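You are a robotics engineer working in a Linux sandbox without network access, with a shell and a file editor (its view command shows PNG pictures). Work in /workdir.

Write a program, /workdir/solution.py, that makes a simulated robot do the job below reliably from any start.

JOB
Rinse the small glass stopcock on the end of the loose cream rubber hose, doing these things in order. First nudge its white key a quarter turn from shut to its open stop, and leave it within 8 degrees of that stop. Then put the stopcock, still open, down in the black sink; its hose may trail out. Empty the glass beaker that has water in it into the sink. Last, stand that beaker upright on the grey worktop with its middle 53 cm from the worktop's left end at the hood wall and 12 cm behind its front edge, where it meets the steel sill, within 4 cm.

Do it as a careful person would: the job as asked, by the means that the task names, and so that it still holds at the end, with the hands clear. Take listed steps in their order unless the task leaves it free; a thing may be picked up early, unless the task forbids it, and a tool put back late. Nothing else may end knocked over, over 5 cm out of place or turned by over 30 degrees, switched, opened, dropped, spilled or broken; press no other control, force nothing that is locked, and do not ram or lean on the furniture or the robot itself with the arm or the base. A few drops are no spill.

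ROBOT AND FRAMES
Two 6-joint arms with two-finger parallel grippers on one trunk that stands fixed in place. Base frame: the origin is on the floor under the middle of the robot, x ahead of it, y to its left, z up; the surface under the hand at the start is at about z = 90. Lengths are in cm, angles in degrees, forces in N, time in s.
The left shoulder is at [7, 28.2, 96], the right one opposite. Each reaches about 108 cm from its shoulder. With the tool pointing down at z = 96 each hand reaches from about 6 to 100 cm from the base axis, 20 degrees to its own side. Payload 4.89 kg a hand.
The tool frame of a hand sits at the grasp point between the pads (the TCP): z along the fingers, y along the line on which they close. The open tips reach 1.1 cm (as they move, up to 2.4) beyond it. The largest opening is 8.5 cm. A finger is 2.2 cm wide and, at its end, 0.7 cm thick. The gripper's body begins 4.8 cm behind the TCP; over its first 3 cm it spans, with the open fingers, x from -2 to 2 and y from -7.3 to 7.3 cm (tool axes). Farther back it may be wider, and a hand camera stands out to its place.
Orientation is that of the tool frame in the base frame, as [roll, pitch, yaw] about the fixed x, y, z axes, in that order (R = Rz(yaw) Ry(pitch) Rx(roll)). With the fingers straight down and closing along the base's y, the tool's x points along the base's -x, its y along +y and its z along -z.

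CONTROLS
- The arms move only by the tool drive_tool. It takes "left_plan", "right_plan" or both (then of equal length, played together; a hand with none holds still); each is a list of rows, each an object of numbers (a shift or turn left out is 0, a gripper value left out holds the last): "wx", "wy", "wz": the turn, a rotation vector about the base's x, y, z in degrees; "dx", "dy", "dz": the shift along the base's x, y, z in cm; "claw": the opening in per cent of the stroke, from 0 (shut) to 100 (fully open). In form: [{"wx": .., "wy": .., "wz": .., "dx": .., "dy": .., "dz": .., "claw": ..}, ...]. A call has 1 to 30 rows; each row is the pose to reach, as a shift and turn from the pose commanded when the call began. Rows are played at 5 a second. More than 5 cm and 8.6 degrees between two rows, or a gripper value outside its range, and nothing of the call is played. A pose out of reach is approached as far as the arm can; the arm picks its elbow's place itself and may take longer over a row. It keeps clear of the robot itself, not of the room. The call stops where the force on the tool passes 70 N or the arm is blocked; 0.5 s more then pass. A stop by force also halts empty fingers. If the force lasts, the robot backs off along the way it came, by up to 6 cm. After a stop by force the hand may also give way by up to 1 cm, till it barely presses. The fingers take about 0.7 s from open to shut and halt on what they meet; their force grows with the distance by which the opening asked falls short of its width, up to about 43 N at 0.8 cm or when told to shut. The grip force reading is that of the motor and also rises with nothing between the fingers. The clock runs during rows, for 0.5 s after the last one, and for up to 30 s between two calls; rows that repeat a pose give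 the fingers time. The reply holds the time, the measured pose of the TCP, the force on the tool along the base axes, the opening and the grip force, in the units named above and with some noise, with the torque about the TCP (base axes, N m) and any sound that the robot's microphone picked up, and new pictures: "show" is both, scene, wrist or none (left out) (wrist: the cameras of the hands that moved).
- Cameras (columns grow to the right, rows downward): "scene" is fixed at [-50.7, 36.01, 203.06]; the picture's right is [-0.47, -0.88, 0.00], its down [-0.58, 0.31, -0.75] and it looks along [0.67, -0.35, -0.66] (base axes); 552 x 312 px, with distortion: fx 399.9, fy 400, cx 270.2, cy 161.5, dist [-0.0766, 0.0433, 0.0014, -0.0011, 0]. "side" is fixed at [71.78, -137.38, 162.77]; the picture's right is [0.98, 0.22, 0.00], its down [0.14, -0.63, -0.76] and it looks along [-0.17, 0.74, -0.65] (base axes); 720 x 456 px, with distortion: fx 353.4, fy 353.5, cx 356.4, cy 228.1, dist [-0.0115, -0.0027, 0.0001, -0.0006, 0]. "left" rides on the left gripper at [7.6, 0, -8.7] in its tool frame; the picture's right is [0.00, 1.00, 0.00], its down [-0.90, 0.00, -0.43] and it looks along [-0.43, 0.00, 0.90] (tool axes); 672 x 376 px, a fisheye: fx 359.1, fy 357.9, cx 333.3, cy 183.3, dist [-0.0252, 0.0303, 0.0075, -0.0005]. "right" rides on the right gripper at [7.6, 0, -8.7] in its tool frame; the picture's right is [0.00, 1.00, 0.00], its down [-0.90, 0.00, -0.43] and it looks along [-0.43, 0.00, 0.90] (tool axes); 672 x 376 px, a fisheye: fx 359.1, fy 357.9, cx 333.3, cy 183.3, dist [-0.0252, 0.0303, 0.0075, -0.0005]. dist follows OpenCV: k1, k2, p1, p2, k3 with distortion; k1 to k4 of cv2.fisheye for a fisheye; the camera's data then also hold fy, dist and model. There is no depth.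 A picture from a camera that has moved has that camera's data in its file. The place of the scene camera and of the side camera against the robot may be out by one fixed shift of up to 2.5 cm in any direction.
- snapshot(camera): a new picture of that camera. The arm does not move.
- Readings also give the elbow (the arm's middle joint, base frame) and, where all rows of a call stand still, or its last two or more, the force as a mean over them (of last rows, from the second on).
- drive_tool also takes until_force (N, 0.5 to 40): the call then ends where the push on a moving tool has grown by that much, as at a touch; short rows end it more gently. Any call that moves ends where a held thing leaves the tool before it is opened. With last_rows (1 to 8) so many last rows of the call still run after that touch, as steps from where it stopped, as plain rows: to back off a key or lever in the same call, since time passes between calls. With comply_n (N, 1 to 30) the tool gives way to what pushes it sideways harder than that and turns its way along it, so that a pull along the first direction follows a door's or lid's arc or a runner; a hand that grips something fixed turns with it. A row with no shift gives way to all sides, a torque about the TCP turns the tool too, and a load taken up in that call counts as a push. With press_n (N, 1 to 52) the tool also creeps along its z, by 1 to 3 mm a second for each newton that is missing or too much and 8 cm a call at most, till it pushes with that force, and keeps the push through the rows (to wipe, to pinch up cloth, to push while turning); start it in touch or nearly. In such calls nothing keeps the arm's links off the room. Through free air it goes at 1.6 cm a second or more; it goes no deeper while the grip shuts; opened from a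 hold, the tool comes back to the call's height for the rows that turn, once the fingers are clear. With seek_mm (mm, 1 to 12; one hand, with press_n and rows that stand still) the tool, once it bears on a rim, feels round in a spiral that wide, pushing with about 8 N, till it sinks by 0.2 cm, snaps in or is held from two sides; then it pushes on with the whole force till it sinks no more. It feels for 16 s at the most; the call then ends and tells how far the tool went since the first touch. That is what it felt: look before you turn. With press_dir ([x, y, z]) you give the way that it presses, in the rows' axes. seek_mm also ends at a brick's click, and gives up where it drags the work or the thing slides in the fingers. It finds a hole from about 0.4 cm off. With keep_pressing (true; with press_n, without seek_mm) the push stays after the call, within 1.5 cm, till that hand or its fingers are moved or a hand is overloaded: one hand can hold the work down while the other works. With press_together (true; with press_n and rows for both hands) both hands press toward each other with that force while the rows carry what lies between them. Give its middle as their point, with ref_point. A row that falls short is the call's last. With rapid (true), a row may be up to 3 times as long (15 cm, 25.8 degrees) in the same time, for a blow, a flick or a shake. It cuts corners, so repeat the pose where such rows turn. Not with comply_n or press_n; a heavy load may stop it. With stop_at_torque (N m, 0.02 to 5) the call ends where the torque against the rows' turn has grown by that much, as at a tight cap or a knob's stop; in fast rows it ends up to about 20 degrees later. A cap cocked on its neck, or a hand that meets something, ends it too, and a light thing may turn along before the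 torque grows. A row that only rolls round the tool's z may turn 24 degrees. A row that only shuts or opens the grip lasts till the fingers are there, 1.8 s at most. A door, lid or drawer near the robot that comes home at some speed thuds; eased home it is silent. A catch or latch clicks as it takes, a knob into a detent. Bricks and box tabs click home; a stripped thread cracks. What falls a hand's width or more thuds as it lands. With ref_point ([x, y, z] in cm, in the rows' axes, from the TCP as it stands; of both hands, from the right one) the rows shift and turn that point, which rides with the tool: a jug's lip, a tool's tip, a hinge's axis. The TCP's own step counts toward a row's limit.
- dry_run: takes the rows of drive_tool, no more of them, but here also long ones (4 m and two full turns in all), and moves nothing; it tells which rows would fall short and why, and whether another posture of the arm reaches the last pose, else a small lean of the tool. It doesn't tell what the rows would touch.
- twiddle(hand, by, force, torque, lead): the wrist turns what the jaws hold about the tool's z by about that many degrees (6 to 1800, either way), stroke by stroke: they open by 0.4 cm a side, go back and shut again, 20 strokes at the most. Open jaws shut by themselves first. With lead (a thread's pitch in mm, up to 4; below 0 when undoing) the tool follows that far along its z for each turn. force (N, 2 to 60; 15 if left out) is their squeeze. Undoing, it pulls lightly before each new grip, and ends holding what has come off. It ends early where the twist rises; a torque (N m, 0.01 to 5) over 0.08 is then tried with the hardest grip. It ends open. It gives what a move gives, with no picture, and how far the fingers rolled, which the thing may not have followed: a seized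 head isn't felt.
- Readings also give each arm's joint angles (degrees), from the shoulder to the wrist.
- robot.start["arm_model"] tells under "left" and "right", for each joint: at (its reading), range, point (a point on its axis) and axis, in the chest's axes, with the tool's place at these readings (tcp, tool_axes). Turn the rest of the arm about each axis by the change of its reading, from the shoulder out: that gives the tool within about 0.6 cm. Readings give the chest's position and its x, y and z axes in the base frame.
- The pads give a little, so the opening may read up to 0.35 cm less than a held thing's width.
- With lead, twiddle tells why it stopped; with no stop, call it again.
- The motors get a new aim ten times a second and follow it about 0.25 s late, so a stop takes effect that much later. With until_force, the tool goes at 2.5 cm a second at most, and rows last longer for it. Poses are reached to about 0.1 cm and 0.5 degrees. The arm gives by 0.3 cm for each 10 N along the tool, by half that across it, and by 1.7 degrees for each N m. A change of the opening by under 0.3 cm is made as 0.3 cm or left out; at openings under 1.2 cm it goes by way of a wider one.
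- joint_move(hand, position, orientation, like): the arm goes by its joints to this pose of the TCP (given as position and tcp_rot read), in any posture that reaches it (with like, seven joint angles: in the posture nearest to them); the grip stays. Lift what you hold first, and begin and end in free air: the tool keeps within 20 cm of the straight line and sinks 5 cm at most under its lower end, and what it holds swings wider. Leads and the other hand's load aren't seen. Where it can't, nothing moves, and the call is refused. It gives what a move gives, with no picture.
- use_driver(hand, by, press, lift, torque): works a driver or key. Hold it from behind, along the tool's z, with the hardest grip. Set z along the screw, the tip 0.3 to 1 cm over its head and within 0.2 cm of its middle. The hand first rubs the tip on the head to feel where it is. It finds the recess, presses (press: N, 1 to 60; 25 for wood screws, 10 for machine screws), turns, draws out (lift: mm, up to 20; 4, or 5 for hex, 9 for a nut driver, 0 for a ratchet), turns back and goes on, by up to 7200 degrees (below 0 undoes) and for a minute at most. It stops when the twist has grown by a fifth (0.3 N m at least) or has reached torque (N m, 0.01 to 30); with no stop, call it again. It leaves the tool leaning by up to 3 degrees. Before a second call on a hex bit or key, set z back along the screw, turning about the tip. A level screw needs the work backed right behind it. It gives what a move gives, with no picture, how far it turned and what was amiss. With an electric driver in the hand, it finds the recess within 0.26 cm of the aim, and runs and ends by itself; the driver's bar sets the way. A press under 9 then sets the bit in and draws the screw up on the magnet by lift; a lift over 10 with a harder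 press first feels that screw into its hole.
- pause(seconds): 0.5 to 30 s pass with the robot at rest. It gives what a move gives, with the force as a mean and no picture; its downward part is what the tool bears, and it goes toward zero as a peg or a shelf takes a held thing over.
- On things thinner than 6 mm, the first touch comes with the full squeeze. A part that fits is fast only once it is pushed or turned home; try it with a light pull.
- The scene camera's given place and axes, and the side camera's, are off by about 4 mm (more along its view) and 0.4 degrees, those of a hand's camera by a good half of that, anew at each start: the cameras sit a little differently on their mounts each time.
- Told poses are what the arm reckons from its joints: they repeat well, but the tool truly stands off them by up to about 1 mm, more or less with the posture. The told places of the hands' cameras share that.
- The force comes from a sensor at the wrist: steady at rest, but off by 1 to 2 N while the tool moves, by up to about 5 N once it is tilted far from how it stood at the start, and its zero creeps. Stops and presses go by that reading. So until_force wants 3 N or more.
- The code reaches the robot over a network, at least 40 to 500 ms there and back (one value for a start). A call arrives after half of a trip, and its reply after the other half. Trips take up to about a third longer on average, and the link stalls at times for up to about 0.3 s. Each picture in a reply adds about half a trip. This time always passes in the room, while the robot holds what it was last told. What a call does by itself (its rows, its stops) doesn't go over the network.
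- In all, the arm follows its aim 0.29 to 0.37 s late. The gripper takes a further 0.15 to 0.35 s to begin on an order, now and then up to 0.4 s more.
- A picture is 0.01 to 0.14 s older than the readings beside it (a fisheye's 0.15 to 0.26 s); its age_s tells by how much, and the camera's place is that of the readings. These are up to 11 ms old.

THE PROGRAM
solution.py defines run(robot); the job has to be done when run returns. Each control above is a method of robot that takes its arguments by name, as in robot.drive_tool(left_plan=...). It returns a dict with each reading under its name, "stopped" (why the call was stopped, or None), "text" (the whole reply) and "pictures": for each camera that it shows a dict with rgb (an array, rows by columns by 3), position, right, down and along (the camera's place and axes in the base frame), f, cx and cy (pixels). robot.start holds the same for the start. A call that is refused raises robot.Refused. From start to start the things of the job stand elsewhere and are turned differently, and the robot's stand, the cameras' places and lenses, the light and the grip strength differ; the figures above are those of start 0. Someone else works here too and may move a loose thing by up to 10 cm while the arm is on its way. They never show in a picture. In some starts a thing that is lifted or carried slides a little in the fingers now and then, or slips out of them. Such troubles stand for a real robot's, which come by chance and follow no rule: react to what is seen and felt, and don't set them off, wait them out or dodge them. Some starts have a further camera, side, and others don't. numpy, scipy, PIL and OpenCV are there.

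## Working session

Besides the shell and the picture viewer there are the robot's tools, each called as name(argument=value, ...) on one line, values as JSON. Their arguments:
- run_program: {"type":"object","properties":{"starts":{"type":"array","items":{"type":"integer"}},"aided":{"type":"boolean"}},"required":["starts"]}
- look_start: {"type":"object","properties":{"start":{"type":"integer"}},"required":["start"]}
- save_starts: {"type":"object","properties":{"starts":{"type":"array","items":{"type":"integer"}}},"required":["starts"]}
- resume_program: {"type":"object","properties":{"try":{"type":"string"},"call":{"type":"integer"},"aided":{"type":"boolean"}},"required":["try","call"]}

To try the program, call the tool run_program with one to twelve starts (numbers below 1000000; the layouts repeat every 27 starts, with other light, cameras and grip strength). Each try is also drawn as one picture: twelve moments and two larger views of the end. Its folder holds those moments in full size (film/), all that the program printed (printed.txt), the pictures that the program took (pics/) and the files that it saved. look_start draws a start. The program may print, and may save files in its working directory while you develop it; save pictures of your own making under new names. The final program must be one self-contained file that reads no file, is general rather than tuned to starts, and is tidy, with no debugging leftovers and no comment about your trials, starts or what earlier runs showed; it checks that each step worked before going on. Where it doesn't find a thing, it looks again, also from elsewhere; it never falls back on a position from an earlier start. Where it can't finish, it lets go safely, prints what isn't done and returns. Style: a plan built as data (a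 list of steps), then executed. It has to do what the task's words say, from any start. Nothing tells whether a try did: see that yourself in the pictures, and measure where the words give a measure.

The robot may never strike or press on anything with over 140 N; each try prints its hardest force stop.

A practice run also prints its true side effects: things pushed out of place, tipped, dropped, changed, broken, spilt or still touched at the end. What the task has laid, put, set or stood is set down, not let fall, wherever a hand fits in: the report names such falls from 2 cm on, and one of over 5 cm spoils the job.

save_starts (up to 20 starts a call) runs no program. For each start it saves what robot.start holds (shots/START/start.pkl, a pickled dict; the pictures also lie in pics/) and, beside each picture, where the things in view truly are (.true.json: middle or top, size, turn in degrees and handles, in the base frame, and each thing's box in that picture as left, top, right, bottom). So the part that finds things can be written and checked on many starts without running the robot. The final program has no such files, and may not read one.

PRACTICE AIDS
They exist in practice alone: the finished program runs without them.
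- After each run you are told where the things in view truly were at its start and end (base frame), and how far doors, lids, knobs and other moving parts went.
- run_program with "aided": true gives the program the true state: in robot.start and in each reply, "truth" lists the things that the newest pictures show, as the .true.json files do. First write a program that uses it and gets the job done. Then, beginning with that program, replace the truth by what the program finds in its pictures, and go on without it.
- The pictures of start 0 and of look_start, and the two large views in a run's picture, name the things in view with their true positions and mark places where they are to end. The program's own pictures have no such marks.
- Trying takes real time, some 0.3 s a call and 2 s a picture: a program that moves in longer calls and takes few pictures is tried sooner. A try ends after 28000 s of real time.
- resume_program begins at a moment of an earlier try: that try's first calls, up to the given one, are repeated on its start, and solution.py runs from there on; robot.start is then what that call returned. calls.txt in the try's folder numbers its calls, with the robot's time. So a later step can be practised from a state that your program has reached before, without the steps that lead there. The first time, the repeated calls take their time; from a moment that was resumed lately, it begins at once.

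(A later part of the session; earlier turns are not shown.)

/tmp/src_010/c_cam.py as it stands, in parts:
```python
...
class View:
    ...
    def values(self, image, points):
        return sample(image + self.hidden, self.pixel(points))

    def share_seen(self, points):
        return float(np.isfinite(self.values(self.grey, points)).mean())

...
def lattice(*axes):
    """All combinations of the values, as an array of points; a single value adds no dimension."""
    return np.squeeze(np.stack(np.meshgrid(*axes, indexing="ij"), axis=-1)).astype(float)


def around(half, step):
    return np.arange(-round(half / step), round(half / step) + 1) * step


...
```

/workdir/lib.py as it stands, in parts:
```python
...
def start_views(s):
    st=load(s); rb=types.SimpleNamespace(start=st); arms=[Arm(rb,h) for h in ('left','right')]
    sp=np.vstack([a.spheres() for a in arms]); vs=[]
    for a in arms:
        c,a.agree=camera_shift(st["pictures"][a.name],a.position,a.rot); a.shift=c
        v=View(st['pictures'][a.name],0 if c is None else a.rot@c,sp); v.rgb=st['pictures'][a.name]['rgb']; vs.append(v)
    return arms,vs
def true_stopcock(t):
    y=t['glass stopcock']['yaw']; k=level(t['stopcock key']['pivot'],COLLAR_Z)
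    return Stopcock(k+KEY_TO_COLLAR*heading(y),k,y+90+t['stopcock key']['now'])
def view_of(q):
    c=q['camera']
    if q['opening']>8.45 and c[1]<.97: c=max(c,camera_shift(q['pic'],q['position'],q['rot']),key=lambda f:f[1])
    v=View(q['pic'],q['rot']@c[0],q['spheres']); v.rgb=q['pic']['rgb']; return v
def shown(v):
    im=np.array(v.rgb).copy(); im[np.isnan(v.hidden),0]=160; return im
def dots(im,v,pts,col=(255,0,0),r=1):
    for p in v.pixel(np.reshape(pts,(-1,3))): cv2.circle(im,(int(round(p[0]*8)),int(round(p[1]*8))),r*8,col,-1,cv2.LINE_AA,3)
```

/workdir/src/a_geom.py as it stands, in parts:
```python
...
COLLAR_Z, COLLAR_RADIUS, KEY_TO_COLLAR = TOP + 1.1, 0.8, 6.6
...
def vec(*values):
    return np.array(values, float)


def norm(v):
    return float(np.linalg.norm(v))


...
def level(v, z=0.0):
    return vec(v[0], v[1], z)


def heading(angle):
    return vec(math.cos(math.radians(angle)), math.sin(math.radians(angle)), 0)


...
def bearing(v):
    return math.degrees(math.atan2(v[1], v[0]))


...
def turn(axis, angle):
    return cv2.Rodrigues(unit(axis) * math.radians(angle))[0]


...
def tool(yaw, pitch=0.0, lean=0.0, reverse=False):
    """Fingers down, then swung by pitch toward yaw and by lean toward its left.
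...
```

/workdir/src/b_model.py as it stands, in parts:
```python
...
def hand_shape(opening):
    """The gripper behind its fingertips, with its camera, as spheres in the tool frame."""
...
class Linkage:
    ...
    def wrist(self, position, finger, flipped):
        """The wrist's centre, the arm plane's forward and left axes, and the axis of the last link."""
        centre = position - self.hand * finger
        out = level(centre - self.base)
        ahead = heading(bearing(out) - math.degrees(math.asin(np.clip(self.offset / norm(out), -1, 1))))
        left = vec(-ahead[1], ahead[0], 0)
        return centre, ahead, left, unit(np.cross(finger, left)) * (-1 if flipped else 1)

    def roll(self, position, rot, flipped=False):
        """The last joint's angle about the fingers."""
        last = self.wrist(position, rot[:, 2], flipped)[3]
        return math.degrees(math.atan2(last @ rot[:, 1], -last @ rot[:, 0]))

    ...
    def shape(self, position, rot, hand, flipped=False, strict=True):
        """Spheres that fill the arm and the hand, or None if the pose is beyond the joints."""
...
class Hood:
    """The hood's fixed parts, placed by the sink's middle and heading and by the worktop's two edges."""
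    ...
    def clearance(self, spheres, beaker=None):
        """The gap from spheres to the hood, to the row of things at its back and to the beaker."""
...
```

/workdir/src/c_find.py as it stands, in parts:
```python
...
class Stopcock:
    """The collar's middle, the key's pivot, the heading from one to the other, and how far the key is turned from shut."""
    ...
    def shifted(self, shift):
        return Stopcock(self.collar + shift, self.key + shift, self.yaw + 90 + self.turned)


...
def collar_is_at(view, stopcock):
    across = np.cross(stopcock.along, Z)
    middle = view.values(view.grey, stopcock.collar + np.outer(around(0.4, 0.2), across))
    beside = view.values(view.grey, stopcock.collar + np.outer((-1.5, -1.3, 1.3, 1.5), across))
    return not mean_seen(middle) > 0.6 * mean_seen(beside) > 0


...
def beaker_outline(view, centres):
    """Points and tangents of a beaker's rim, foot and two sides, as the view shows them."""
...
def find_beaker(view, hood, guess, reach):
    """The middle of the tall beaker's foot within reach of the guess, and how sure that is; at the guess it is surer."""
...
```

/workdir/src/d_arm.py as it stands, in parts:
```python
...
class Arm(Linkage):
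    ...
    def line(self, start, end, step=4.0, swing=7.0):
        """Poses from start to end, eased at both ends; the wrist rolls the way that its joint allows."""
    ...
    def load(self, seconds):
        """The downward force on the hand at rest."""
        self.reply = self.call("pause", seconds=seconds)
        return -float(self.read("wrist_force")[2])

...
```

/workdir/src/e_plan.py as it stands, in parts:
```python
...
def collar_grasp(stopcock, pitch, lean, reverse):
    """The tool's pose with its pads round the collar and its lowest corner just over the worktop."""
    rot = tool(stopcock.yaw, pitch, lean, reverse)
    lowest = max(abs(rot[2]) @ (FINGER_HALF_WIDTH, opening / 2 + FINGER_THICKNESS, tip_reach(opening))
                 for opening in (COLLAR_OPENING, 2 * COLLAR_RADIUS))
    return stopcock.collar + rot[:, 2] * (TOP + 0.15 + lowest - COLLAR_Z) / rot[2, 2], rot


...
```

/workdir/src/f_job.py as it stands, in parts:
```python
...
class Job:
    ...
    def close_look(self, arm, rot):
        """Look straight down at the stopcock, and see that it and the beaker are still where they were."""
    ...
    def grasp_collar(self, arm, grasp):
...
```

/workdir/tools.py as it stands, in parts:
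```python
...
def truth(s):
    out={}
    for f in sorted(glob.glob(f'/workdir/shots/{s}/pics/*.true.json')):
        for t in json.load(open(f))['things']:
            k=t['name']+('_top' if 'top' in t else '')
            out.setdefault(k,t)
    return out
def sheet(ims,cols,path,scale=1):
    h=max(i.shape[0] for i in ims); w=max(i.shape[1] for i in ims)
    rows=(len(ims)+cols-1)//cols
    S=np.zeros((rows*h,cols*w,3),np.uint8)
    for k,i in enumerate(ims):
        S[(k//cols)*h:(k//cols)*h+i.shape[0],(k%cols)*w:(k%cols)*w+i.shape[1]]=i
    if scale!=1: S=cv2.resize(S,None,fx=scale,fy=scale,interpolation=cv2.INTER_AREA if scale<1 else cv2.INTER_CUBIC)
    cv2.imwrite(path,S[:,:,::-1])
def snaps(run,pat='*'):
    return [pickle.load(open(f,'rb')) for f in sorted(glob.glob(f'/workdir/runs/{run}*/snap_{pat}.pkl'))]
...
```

```bash
cd /workdir && python - <<'E'
from lib import *
for s in range(27):
    t=truth(s); print(s,np.round(t['cup sink_top']['top'][:2],0).tolist(),'key',t['stopcock key']['pivot'][:2],'yaw',round((t['glass stopcock']['yaw']+360)%360-180),'bk',t['tall beaker']['centre'][:2])
for run in ('011_start125','011_start112'):
    q=snaps(run)[-1]
    print(run,q['hood'])
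arms,_=start_views(17); a=arms[1]
for p,lean in (((34.6,-44.6,120.4),21),((34.6,-50,120.4),0),((34.6,-50,120.4),25),((44.6,-55,120.4),25)):
    R=tool(0,0,lean); c,ah,le,la=a.wrist(vec(*p),R[:,2],False); print(p,lean,bearing(ah),a.base,a.side, a.base-13.8*a.side*le)
E
grep -n "upper" -r runs/011_start112/log.txt | head -2 | cut -c1-250; grep "park" runs/011_start112/log.txt | head -2 | cut -c1-200; grep -n "def park" -A14 /tmp/src_010/f_job.py; sed -n 70,100p runs/011_start116/log.txt | cut -c1-170
```

```text
0 [68.0, 38.0] key [48.4, -0.2] yaw -125 bk [55.1, 15.7]
1 [73.0, 33.0] key [60.0, -11.3] yaw -87 bk [58.1, 11.3]
2 [68.0, 38.0] key [46.5, -5.6] yaw -9 bk [52.3, 14.7]
3 [73.0, 38.0] key [40.8, -16.8] yaw 143 bk [59.0, 16.9]
4 [63.0, 38.0] key [39.9, -3.8] yaw -158 bk [43.6, 13.5]
5 [68.0, 38.0] key [57.2, -3.1] yaw 98 bk [55.6, 13.9]
6 [63.0, 38.0] key [50.6, -17.2] yaw 90 bk [45.9, 11.2]
7 [68.0, 43.0] key [57.3, 7.7] yaw 5 bk [49.0, 18.3]
8 [73.0, 33.0] key [54.5, -12.5] yaw 157 bk [59.0, 8.7]
9 [68.0, 38.0] key [54.2, -21.7] yaw -96 bk [50.0, 13.0]
10 [68.0, 38.0] key [59.1, 3.3] yaw 34 bk [54.4, 14.8]
11 [73.0, 43.0] key [52.6, -19.9] yaw -41 bk [58.3, 19.2]
12 [68.0, 38.0] key [45.8, -1.1] yaw -68 bk [55.0, 13.1]
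13 [73.0, 38.0] key [54.1, -3.9] yaw 169 bk [57.5, 16.5]
14 [68.0, 38.0] key [54.0, -25.5] yaw -47 bk [48.1, 14.7]
15 [68.0, 38.0] key [55.9, -15.9] yaw 113 bk [57.4, 17.5]
16 [68.0, 43.0] key [46.8, 10.6] yaw -176 bk [49.9, 19.7]
17 [63.0, 38.0] key [41.7, 2.4] yaw -5 bk [50.3, 16.6]
18 [68.0, 38.0] key [50.4, 4.0] yaw 165 bk [56.9, 15.7]
19 [73.0, 33.0] key [59.5, -8.6] yaw -84 bk [53.3, 7.6]
20 [68.0, 38.0] key [49.9, -15.8] yaw -59 bk [50.0, 13.0]
21 [73.0, 38.0] key [49.0, -13.6] yaw -25 bk [56.4, 16.4]
22 [73.0, 33.0] key [47.2, -22.5] yaw 3 bk [54.9, 10.1]
23 [68.0, 43.0] key [45.8, 0.9] yaw 36 bk [50.5, 20.5]
24 [73.0, 33.0] key [51.1, -9.0] yaw 119 bk [57.0, 8.6]
25 [63.0, 43.0] key [39.3, -3.0] yaw -126 bk [44.0, 16.7]
26 [63.0, 43.0] key [45.1, -15.4] yaw -106 bk [52.4, 20.2]
011_start125 (array([62.52677119, 37.87527433,  0.        ]), np.float64(0.0645216596091421), 32.69999999999994, 14.499999999999991)
011_start112 (array([62.83443425, 37.93470927,  0.        ]), np.float64(0.8059946216137069), 32.999999999999936, 14.79999999999999)
(34.6, -44.6, 120.4) 21 -47.380266948560084 [  6.   -42.    96.01] -1.0 [ 16.15492214 -32.65561364  96.01      ]
(34.6, -50, 120.4) 0 -42.47241350545661 [  6.   -42.    96.01] -1.0 [ 15.31824505 -31.82108507  96.01      ]
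(34.6, -50, 120.4) 25 -55.80646857816534 [  6.   -42.    96.01] -1.0 [ 17.41458757 -34.24453802  96.01      ]
(44.6, -55, 120.4) 25 -48.35910030256599 [  6.   -42.    96.01] -1.0 [ 16.31307074 -32.83045411  96.01      ]
17:c11 t17.3 park.travel r [35.97, -45.9, 120.44] F [0.9, 0.0, 1.1] o 0.0 stopped in row 2 (right hand): the arm was blocked (upper arm on something outside); the c
19:c12 t19.8 park.travel r [36.04, -45.8, 120.62] F [-0.9, -1.1, 1.4] o 0.0 stopped in row 2 (right hand): the arm was blocked (upper arm on something outside); the c
c10 t14.4 park.travel r [35.94, -46.0, 120.43] F [0.5, 1.2, 1.3] o 0.0 stopped in row 12 (right hand): the arm was blocked; the commanded pose is now the measure
c11 t17.3 park.travel r [35.97, -45.9, 120.44] F [0.9, 0.0, 1.1] o 0.0 stopped in row 2 (right hand): the arm was blocked (upper arm on something outside); the c
46:    def park(self, arm):
47-        place = self.hood.at(-24, -14, TOP + 34) if arm is self.left else self.hood.at(-28, -88, TOP + 30)
48-        if norm(arm.position - place) > 1:
49-            self.travel(arm, place, tool(self.hood.yaw), 0.0)
50-
51-    # ------------------------------------------------------------ looking
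52-
53-    def survey(self):
54-        """Find the hood, the beaker and the stopcock."""
55-        for position in ((38, 25, 128), (32, 18, 130), (46, 16, 126), (40, 28, 120)):
56-            self.left.move(position, tool(0), opening=STROKE)
57-            self.hood = find_hood(self.look(self.left))
58-            if self.hood:
59-                break
60-        else:
c63 t100.0 open_key.nudge r [52.02, -14.02, 95.04] F [-0.5, 0.8, 0.7] o 0.0 
c64 t103.4 open_key.nudge r [53.81, -14.37, 95.07] F [-0.9, -1.5, 1.4] o 0.0 
c65 t106.1 open_key.nudge r [54.03, -14.01, 95.06] F [-1.3, -3.3, 0.8] o 0.0 
c66 t107.1 open_key.nudge r [53.77, -14.49, 95.07] F [-0.4, 0.3, 0.9] o 0.0 
c67 t108.0 open_key.nudge r [53.8, -14.5, 98.01] F [-0.1, -0.3, 0.6] o 0.0 
c68 t108.9 view_key.travel r [53.9, -13.97, 100.04] F [-0.9, 0.1, 0.7] o 0.0 
c70 snap 16 right open_key.view_key TRUE key [54.5, -12.4, 92.2] 90.0 yaw 156.0 tilt 0 bk [59.0, 8.7, 95.6]
c71 t114.0 park.travel r [44.62, -55.09, 120.02] F [-0.8, -0.3, 1.4] o 0.0 
c72 t115.4 open_key.let_go_of_stopcock l [61.37, -14.63, 93.21] F [0.9, 1.5, -1.4] o 3.41 
c73 t117.9 open_key.let_go_of_stopcock l [61.39, -14.6, 106.04] F [0.3, 1.5, -0.4] o 3.41 
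    plan_laying ((20, 10, True), [70.79, 34.07, 78.67], [-169.0, -20.0, 41.0])
c74 t121.5 close_look.travel l [59.13, -14.63, 107.03] F [0.4, 0.4, 0.0] o 8.53 
c76 snap 17 left lay_stopcock.close_look TRUE key [54.5, -12.4, 92.2] 90.0 yaw 156.0 tilt 0 bk [59.0, 8.7, 95.6]
    find_stopcock ('collar', [60.51, -15.13], 'key', [54.56, -12.51], 'yaw', 156.3, 'turned', 88.7)
    trace_hose (27, -41)
c78 snap 18 right lay_stopcock.close_look TRUE key [54.5, -12.4, 92.2] 90.0 yaw 156.0 tilt 0 bk [59.0, 8.7, 95.6]
    find_beaker ([58.58, 9.18], 0.83)
    plan_laying ((20, 10, True), [70.79, 34.07, 78.67], [-169.0, -20.0, 41.0])
c79 t125.5 close_look.travel l [59.23, -14.73, 106.98] F [0.4, 0.5, -0.6] o 8.53 
c81 snap 19 left lay_stopcock.close_look TRUE key [54.5, -12.4, 92.2] 90.0 yaw 156.0 tilt 0 bk [59.0, 8.7, 95.6]
    find_stopcock ('collar', [60.5, -15.15], 'key', [54.55, -12.53], 'yaw', 156.3, 'turned', 88.7)
    trace_hose (27, -41)
c83 snap 20 right lay_stopcock.close_look TRUE key [54.5, -12.4, 92.2] 90.0 yaw 156.0 tilt 0 bk [59.0, 8.7, 95.6]
    find_beaker ([58.9, 8.78], 0.83)
    plan_laying ((20, 10, True), [70.79, 34.07, 78.67], [-169.0, -20.0, 41.0])
c84 t129.5 close_look.travel l [59.23, -14.75, 106.95] F [0.6, 0.3, -0.3] o 8.53 
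c86 snap 21 left lay_stopcock.close_look TRUE key [54.5, -12.4, 92.2] 90.0 yaw 156.0 tilt 0 bk [59.0, 8.7, 95.6]
    find_stopcock ('collar', [60.5, -15.14], 'key', [54.56, -12.53], 'yaw', 156.3, 'turned', 88.7)
    trace_hose (28, -41)
c88 snap 22 right lay_stopcock.close_look TRUE key [54.5, -12.4, 92.2] 90.0 yaw 156.0 tilt 0 bk [59.0, 8.7, 95.6]
    find_beaker ([58.5, 9.34], 0.84)
```

```bash
cd /workdir && cut -c1-190 runs/011_start127/log.txt | head -44; python - <<'E'
from lib import *
Q=snaps('011_start127'); print([q['tag'].split('.')[-1]+q['name'][0] for q in Q])
sheet([Q[i]['pic']['rgb'] for i in (1,2,3,4,5,6)],3,'v/a.png',0.9)
E
```

```text
c1 t1.8 seek_hood l [37.97, 25.04, 128.01] F [-0.4, 0.1, -0.4] o 8.52 
c3 snap 1 left seek_hood TRUE key [59.5, -8.6, 92.2] 0.0 yaw -84.0 tilt 0 bk [53.3, 7.6, 95.6]
    camera_shift ([-0.36, -0.05, -0.26], 0.94)
    find_hood ([72.72, 32.95, 0.0], [-0.11, 32.7, 14.8])
c4 t5.2 seek_stopcock.travel r [44.55, -18.99, 123.04] F [0.1, 0.7, -0.3] o 8.52 
c6 snap 2 right seek_stopcock TRUE key [59.5, -8.6, 92.2] 0.0 yaw -84.0 tilt 0 bk [53.3, 7.6, 95.6]
    camera_shift ([0.12, -0.26, 0.43], 0.98)
    find_stopcock ('collar', [58.54, -2.24], 'key', [59.36, -8.7], 'yaw', -82.8, 'turned', -2.2)
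    trace_hose (11, -24)
c7 t9.4 seek_beaker.travel l [50.68, 17.01, 125.98] F [-0.6, 0.3, -0.1] o 8.52 
c9 snap 3 left seek_beaker TRUE key [59.5, -8.6, 92.2] 0.0 yaw -84.0 tilt 0 bk [53.3, 7.6, 95.6]
    camera_shift ([-0.37, -0.04, -0.19], 0.56)
    find_beaker ([53.21, 7.4], 0.84)
    plan_key_turn (0.85, 'left', (10, -20, False), (1, 20, 0))
c10 t15.3 park.travel r [44.56, -55.03, 120.03] F [-0.7, 0.4, -0.1] o 0.0 
c11 t19.3 close_look.travel l [59.32, -7.43, 107.0] F [-0.1, 0.4, 0.1] o 8.52 
c13 snap 4 left open_key.close_look TRUE key [59.5, -8.6, 92.2] 0.0 yaw -84.0 tilt 0 bk [53.3, 7.6, 95.6]
    camera_shift ([-0.29, 0.05, -0.25], 0.94)
    find_stopcock ('collar', [58.68, -2.02], 'key', [59.35, -8.69], 'yaw', -84.2, 'turned', 0.2)
    trace_hose (3, -1)
c15 snap 5 right open_key.close_look TRUE key [59.5, -8.6, 92.2] 0.0 yaw -84.0 tilt 0 bk [53.3, 7.6, 95.6]
    find_beaker ([64.33, 11.28], 0.7)
    plan_key_turn (1.88, 'left', (15, 10, False), (2, 20, 0))
c16 t25.1 close_look.travel l [59.13, -7.31, 106.96] F [-0.1, 0.0, 0.5] o 8.52 
c18 snap 6 left open_key.close_look TRUE key [59.5, -8.6, 92.2] 0.0 yaw -84.0 tilt 0 bk [53.3, 7.6, 95.6]
    camera_shift ([-0.31, 0.03, -0.25], 0.96)
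    find_stopcock ('collar', [58.69, -2.05], 'key', [59.37, -8.63], 'yaw', -84.2, 'turned', 3.2)
    trace_hose (3, -2)
c20 snap 7 right open_key.close_look TRUE key [59.5, -8.6, 92.2] 0.0 yaw -84.0 tilt 0 bk [53.3, 7.6, 95.6]
    find_beaker ([64.25, 11.16], 0.81)
c21 t31.2 grasp_collar.travel l [58.25, -1.53, 97.88] F [0.1, 0.5, 0.0] o 3.4 
c23 snap 8 left open_key.grasp_collar TRUE key [59.5, -8.6, 92.2] 0.0 yaw -84.0 tilt 0 bk [53.3, 7.6, 95.6]
c24 t35.3 let_go.let_go_of_stopcock l [58.32, -1.57, 106.0] F [0.4, 0.4, -0.5] o 3.4 
    plan_key_turn (1.77, 'left', (15, 10, False), (2, 20, 0))
c25 t37.9 close_look.travel l [59.1, -7.32, 107.01] F [-0.3, 0.1, -0.1] o 8.52 
c27 snap 9 left open_key.close_look TRUE key [59.5, -8.6, 92.2] 0.0 yaw -84.0 tilt 0 bk [53.3, 7.6, 95.6]
    camera_shift ([-0.3, 0.05, -0.27], 0.96)
    find_stopcock ('collar', [58.69, -2.02], 'key', [59.38, -8.62], 'yaw', -84.0, 'turned', -1.0)
    trace_hose (3, -2)
c29 snap 10 right open_key.close_look TRUE key [59.5, -8.6, 92.2] 0.0 yaw -84.0 tilt 0 bk [53.3, 7.6, 95.6]
    find_beaker ([64.25, 11.2], 0.78)
c30 t43.8 grasp_collar.travel l [58.28, -1.54, 97.92] F [-0.3, 0.5, 0.3] o 3.4 
c32 snap 11 left open_key.grasp_collar TRUE key [59.5, -8.6, 92.2] 0.0 yaw -84.0 tilt 0 bk [53.3, 7.6, 95.6]
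c33 t48.0 let_go.let_go_of_stopcock l [58.3, -1.56, 106.0] F [-0.2, 0.5, -0.7] o 3.4 
['seek_hoodl', 'seek_stopcockr', 'seek_beakerl', 'close_lookl', 'close_lookr', 'close_lookl', 'close_lookr', 'grasp_collarl', 'close_lookl', 'close_lookr', 'grasp_collarl', 'close_lookl', 'close_lookr', 'grasp_collarl', 'close_lookl', 'close_lookr', 'grasp_collarl', 'close_lookl', 'close_lookr', 'grasp_collarl', 'close_lookl', 'close_lookr', 'grasp_collarl']
```

View /workdir/v/a.png

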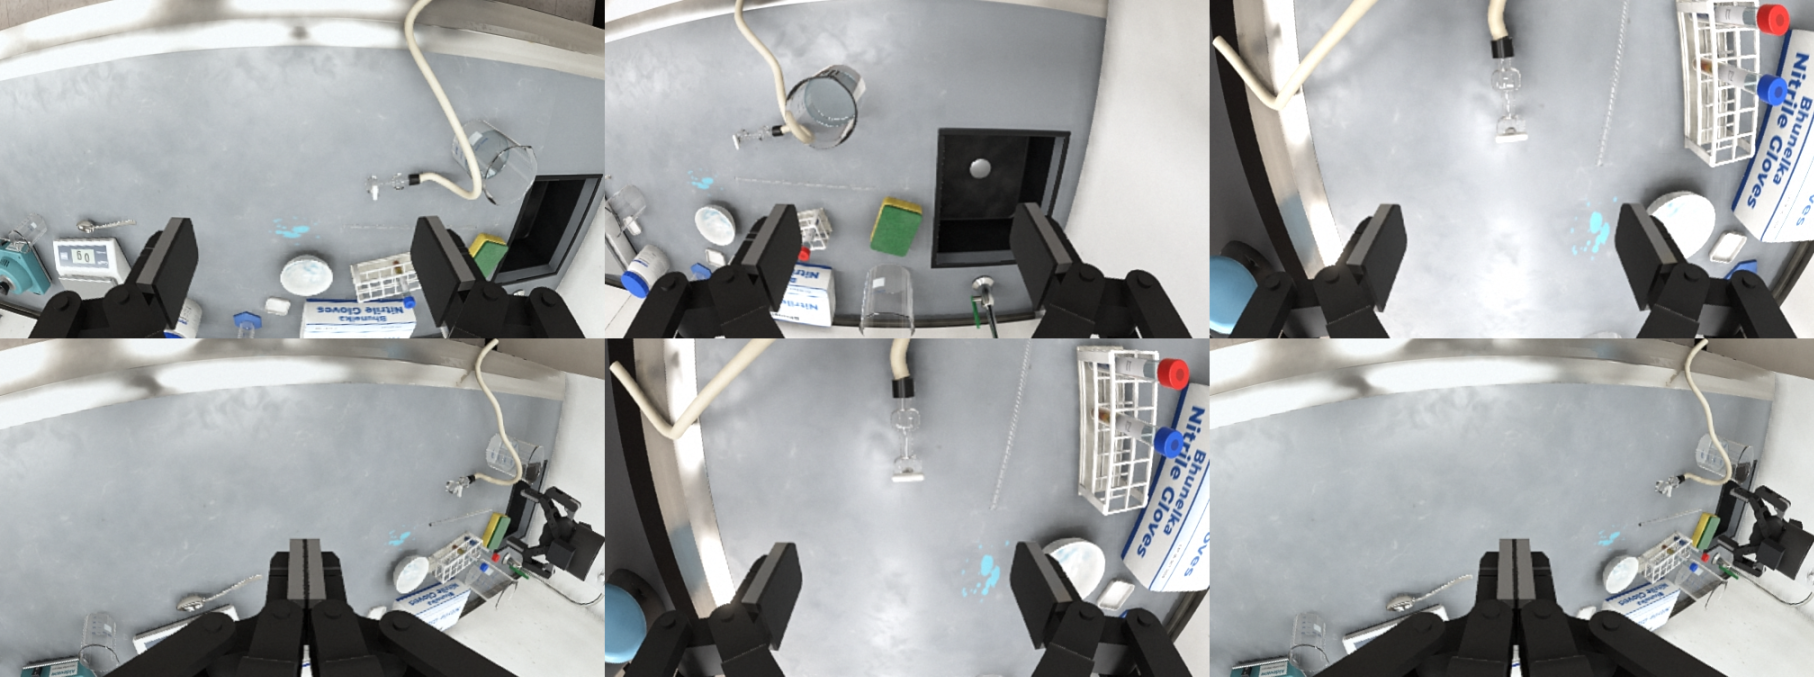

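```bash
cd /workdir && cat > reg_collar.py <<'E'
from lib import *
rows=[];ims=[]
for f in sorted(glob.glob('runs/0[1-9]*/snap_*grasp_collar.pkl')):
    q=pickle.load(open(f,'rb')); k=q['known']
    if 'glass stopcock' not in k: continue
    T=true_stopcock(k); v=view_of(q); across=np.cross(T.along,Z)
    def ratio(sc):
        top=sc.collar+lattice(around(0.4,0.2),around(0.4,0.2),0.5)@turn(Z,sc.yaw).T
        mid=v.values(v.grey,top).ravel(); bes=v.values(v.grey,sc.collar+np.outer((-1.5,-1.3,1.3,1.5),across))
        return (np.nanpercentile(mid,25) if np.isfinite(mid).any() else np.nan)/np.median(v.grey), np.isfinite(mid).mean()
    neg=[ratio(T.shifted(3*heading(a)))[0] for a in range(0,360,45)]
    rows.append((f[5:22],np.round(ratio(T),2).tolist(),collar_is_at(v,T),round(float(np.nanmin(neg)),2) if np.isfinite(neg).any() else None))
    if not collar_is_at(v,T) or ratio(T)[0]>.4:
        im=shown(v); dots(im,v,T.collar+lattice(around(0.4,0.2),around(0.4,0.2),0.5)@turn(Z,T.yaw).T); ims.append((f[5:17],im[40:376,136:536]))
print(len(rows)); print([r for r in rows if not r[2] or not r[1][0]<.4 or (r[3] or 1)<.6])
print('max pos',np.nanmax([r[1][0] for r in rows]))
ims=list(dict(ims).values())
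if ims: sheet(ims[:8],4,'v/a.png')
E
python - < reg_collar.py
```

```text
52
[('010_start107/snap', [0.17, 1.0], True, 0.44), ('010_start81/snap_', [0.21, 1.0], True, 0.5), ('010_start87/snap_', [0.1, 1.0], False, 0.76), ('010_start92/snap_', [0.14, 1.0], False, 0.57), ('010_start92/snap_', [0.2, 1.0], True, 0.59), ('010_start96/snap_', [0.2, 0.92], True, 0.53), ('011_start108/snap', [0.25, 1.0], True, 0.51), ('011_start113/snap', [0.12, 1.0], False, 0.77), ('011_start113/snap', [0.12, 1.0], False, 0.79), ('011_start113/snap', [0.12, 1.0], False, 0.77), ('011_start113/snap', [0.12, 1.0], False, 0.75), ('011_start113/snap', [0.12, 1.0], False, 0.79), ('011_start113/snap', [0.12, 1.0], False, 0.75), ('011_start113/snap', [0.1, 1.0], False, 0.77), ('011_start115/snap', [0.12, 1.0], False, 0.41), ('011_start115/snap', [0.11, 1.0], False, 0.47), ('011_start115/snap', [0.11, 1.0], False, 0.49), ('011_start115/snap', [0.12, 1.0], False, 0.45), ('011_start115/snap', [0.1, 1.0], False, 0.45), ('011_start115/snap', [0.18, 1.0], False, 0.45), ('011_start115/snap', [0.15, 1.0], False, 0.45), ('011_start118/snap', [0.4, 1.0], True, 0.85), ('011_start127/snap', [0.24, 1.0], False, 0.82), ('011_start127/snap', [0.24, 1.0], False, 0.83), ('011_start127/snap', [0.37, 1.0], False, 0.82)]
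max pos 0.4
```

```bash
cd /workdir && python - <<'E'
from lib import *
seen=set();out=[]
for f in sorted(glob.glob('runs/0[01]*/snap_*close_look.pkl')):
    q=pickle.load(open(f,'rb')); k=q['known']
    if 'tall beaker' not in k or q['position'][2]>110 or 'hood' not in q or not q['hood']: continue
    key=(f[5:17],q['tag'],q['name'])
    if key in seen: continue
    seen.add(key); v=view_of(q); hood=Hood(*q['hood']); b=level(k['tall beaker']['centre'],90)
    sh=v.share_seen(np.vstack([p for p,_ in beaker_outline(v,b)])); c,s=find_beaker(v,hood,b,12)
    out.append((round(sh,2),round(s,2),round(norm(c-b),1)))
print(sorted(out))
E
```

```text
[(0.0, np.float64(0.0), 4.5), (0.0, np.float64(0.0), 5.6), (0.0, np.float64(0.0), 17.5), (0.0, np.float64(0.0), 17.5), (0.0, np.float64(0.0), 17.5), (0.0, np.float64(0.03), 6.8), (0.0, np.float64(0.03), 11.5), (0.0, np.float64(0.08), 17.0), (0.0, np.float64(0.17), 12.9), (0.0, np.float64(0.18), 17.0), (0.0, np.float64(0.21), 13.3), (0.0, np.float64(0.21), 17.0), (0.0, np.float64(0.22), 16.4), (0.0, np.float64(0.23), 9.2), (0.0, np.float64(0.28), 12.7), (0.0, np.float64(0.41), 11.7), (0.0, np.float64(0.41), 16.3), (0.22, np.float64(0.29), 0.0), (0.28, np.float64(0.32), 0.3), (0.29, np.float64(0.67), 0.6), (0.36, np.float64(0.78), 0.5), (0.47, np.float64(0.86), 0.4), (0.49, np.float64(0.82), 0.5), (0.53, np.float64(0.9), 0.7), (0.54, np.float64(0.7), 0.3), (0.58, np.float64(0.95), 0.3), (0.6, np.float64(0.6), 0.6), (0.65, np.float64(0.96), 0.2), (0.66, np.float64(0.87), 0.2), (0.69, np.float64(0.74), 0.6), (0.73, np.float64(0.73), 0.5), (0.86, np.float64(0.9), 0.6), (0.88, np.float64(0.96), 0.3), (0.9, np.float64(0.84), 0.3), (0.92, np.float64(0.99), 0.5), (1.0, np.float64(0.89), 0.3), (1.0, np.float64(0.94), 0.4), (1.0, np.float64(0.96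), 0.2)]
```

```bash
cd /workdir && python - <<'E'
from lib import *
arms,_=start_views(8); a=arms[0]; q=snaps('011_start116')[-2]; hood=Hood(*q['hood'])
sc=Stopcock(vec(60.5,-15.14,COLLAR_Z),vec(54.56,-12.53,COLLAR_Z),156.3+90+88.7)
p,R=collar_grasp(sc,20,10,True)
print(a.upper+a.fore,a.link,a.hand,a.offset)
for pp,RR in [(p,R),(p+5*Z,R),(q['position'],q['rot'])]+a.line((q['position'],q['rot']),(p+5*Z,R)):
    ce,ah,le,la=a.wrist(pp,RR[:,2],False); sp=a.shape(pp,RR,hand_shape(3.4))
    print(pp.round(1),round(norm(ce-a.link*la-a.offset*le-a.base),1),round(a.roll(pp,RR)),None if sp is None else round(hood.clearance(sp,vec(59,8.7,90)),1))
E
```

```text
81.69893875366134 10.001183129181467 24.20253799999998 -13.408475000000005
[ 61.3 -15.1  93. ] 78.7 -5 2.5
[ 61.3 -15.1  98. ] 80.3 -5 None
[ 59.2 -14.7 107. ] 75.3 -5 13.4
[ 59.4 -14.7 106.2] 75.7 -5 12.7
[ 59.8 -14.8 104.5] 76.5 -5 11.2
[ 60.2 -14.9 102.4] 77.6 -5 9.7
[ 60.7 -15.  100.4] 78.8 -5 8.0
[ 61.1 -15.1  98.8] 79.8 -5 5.9
[ 61.3 -15.1  98. ] 80.3 -5 None
```

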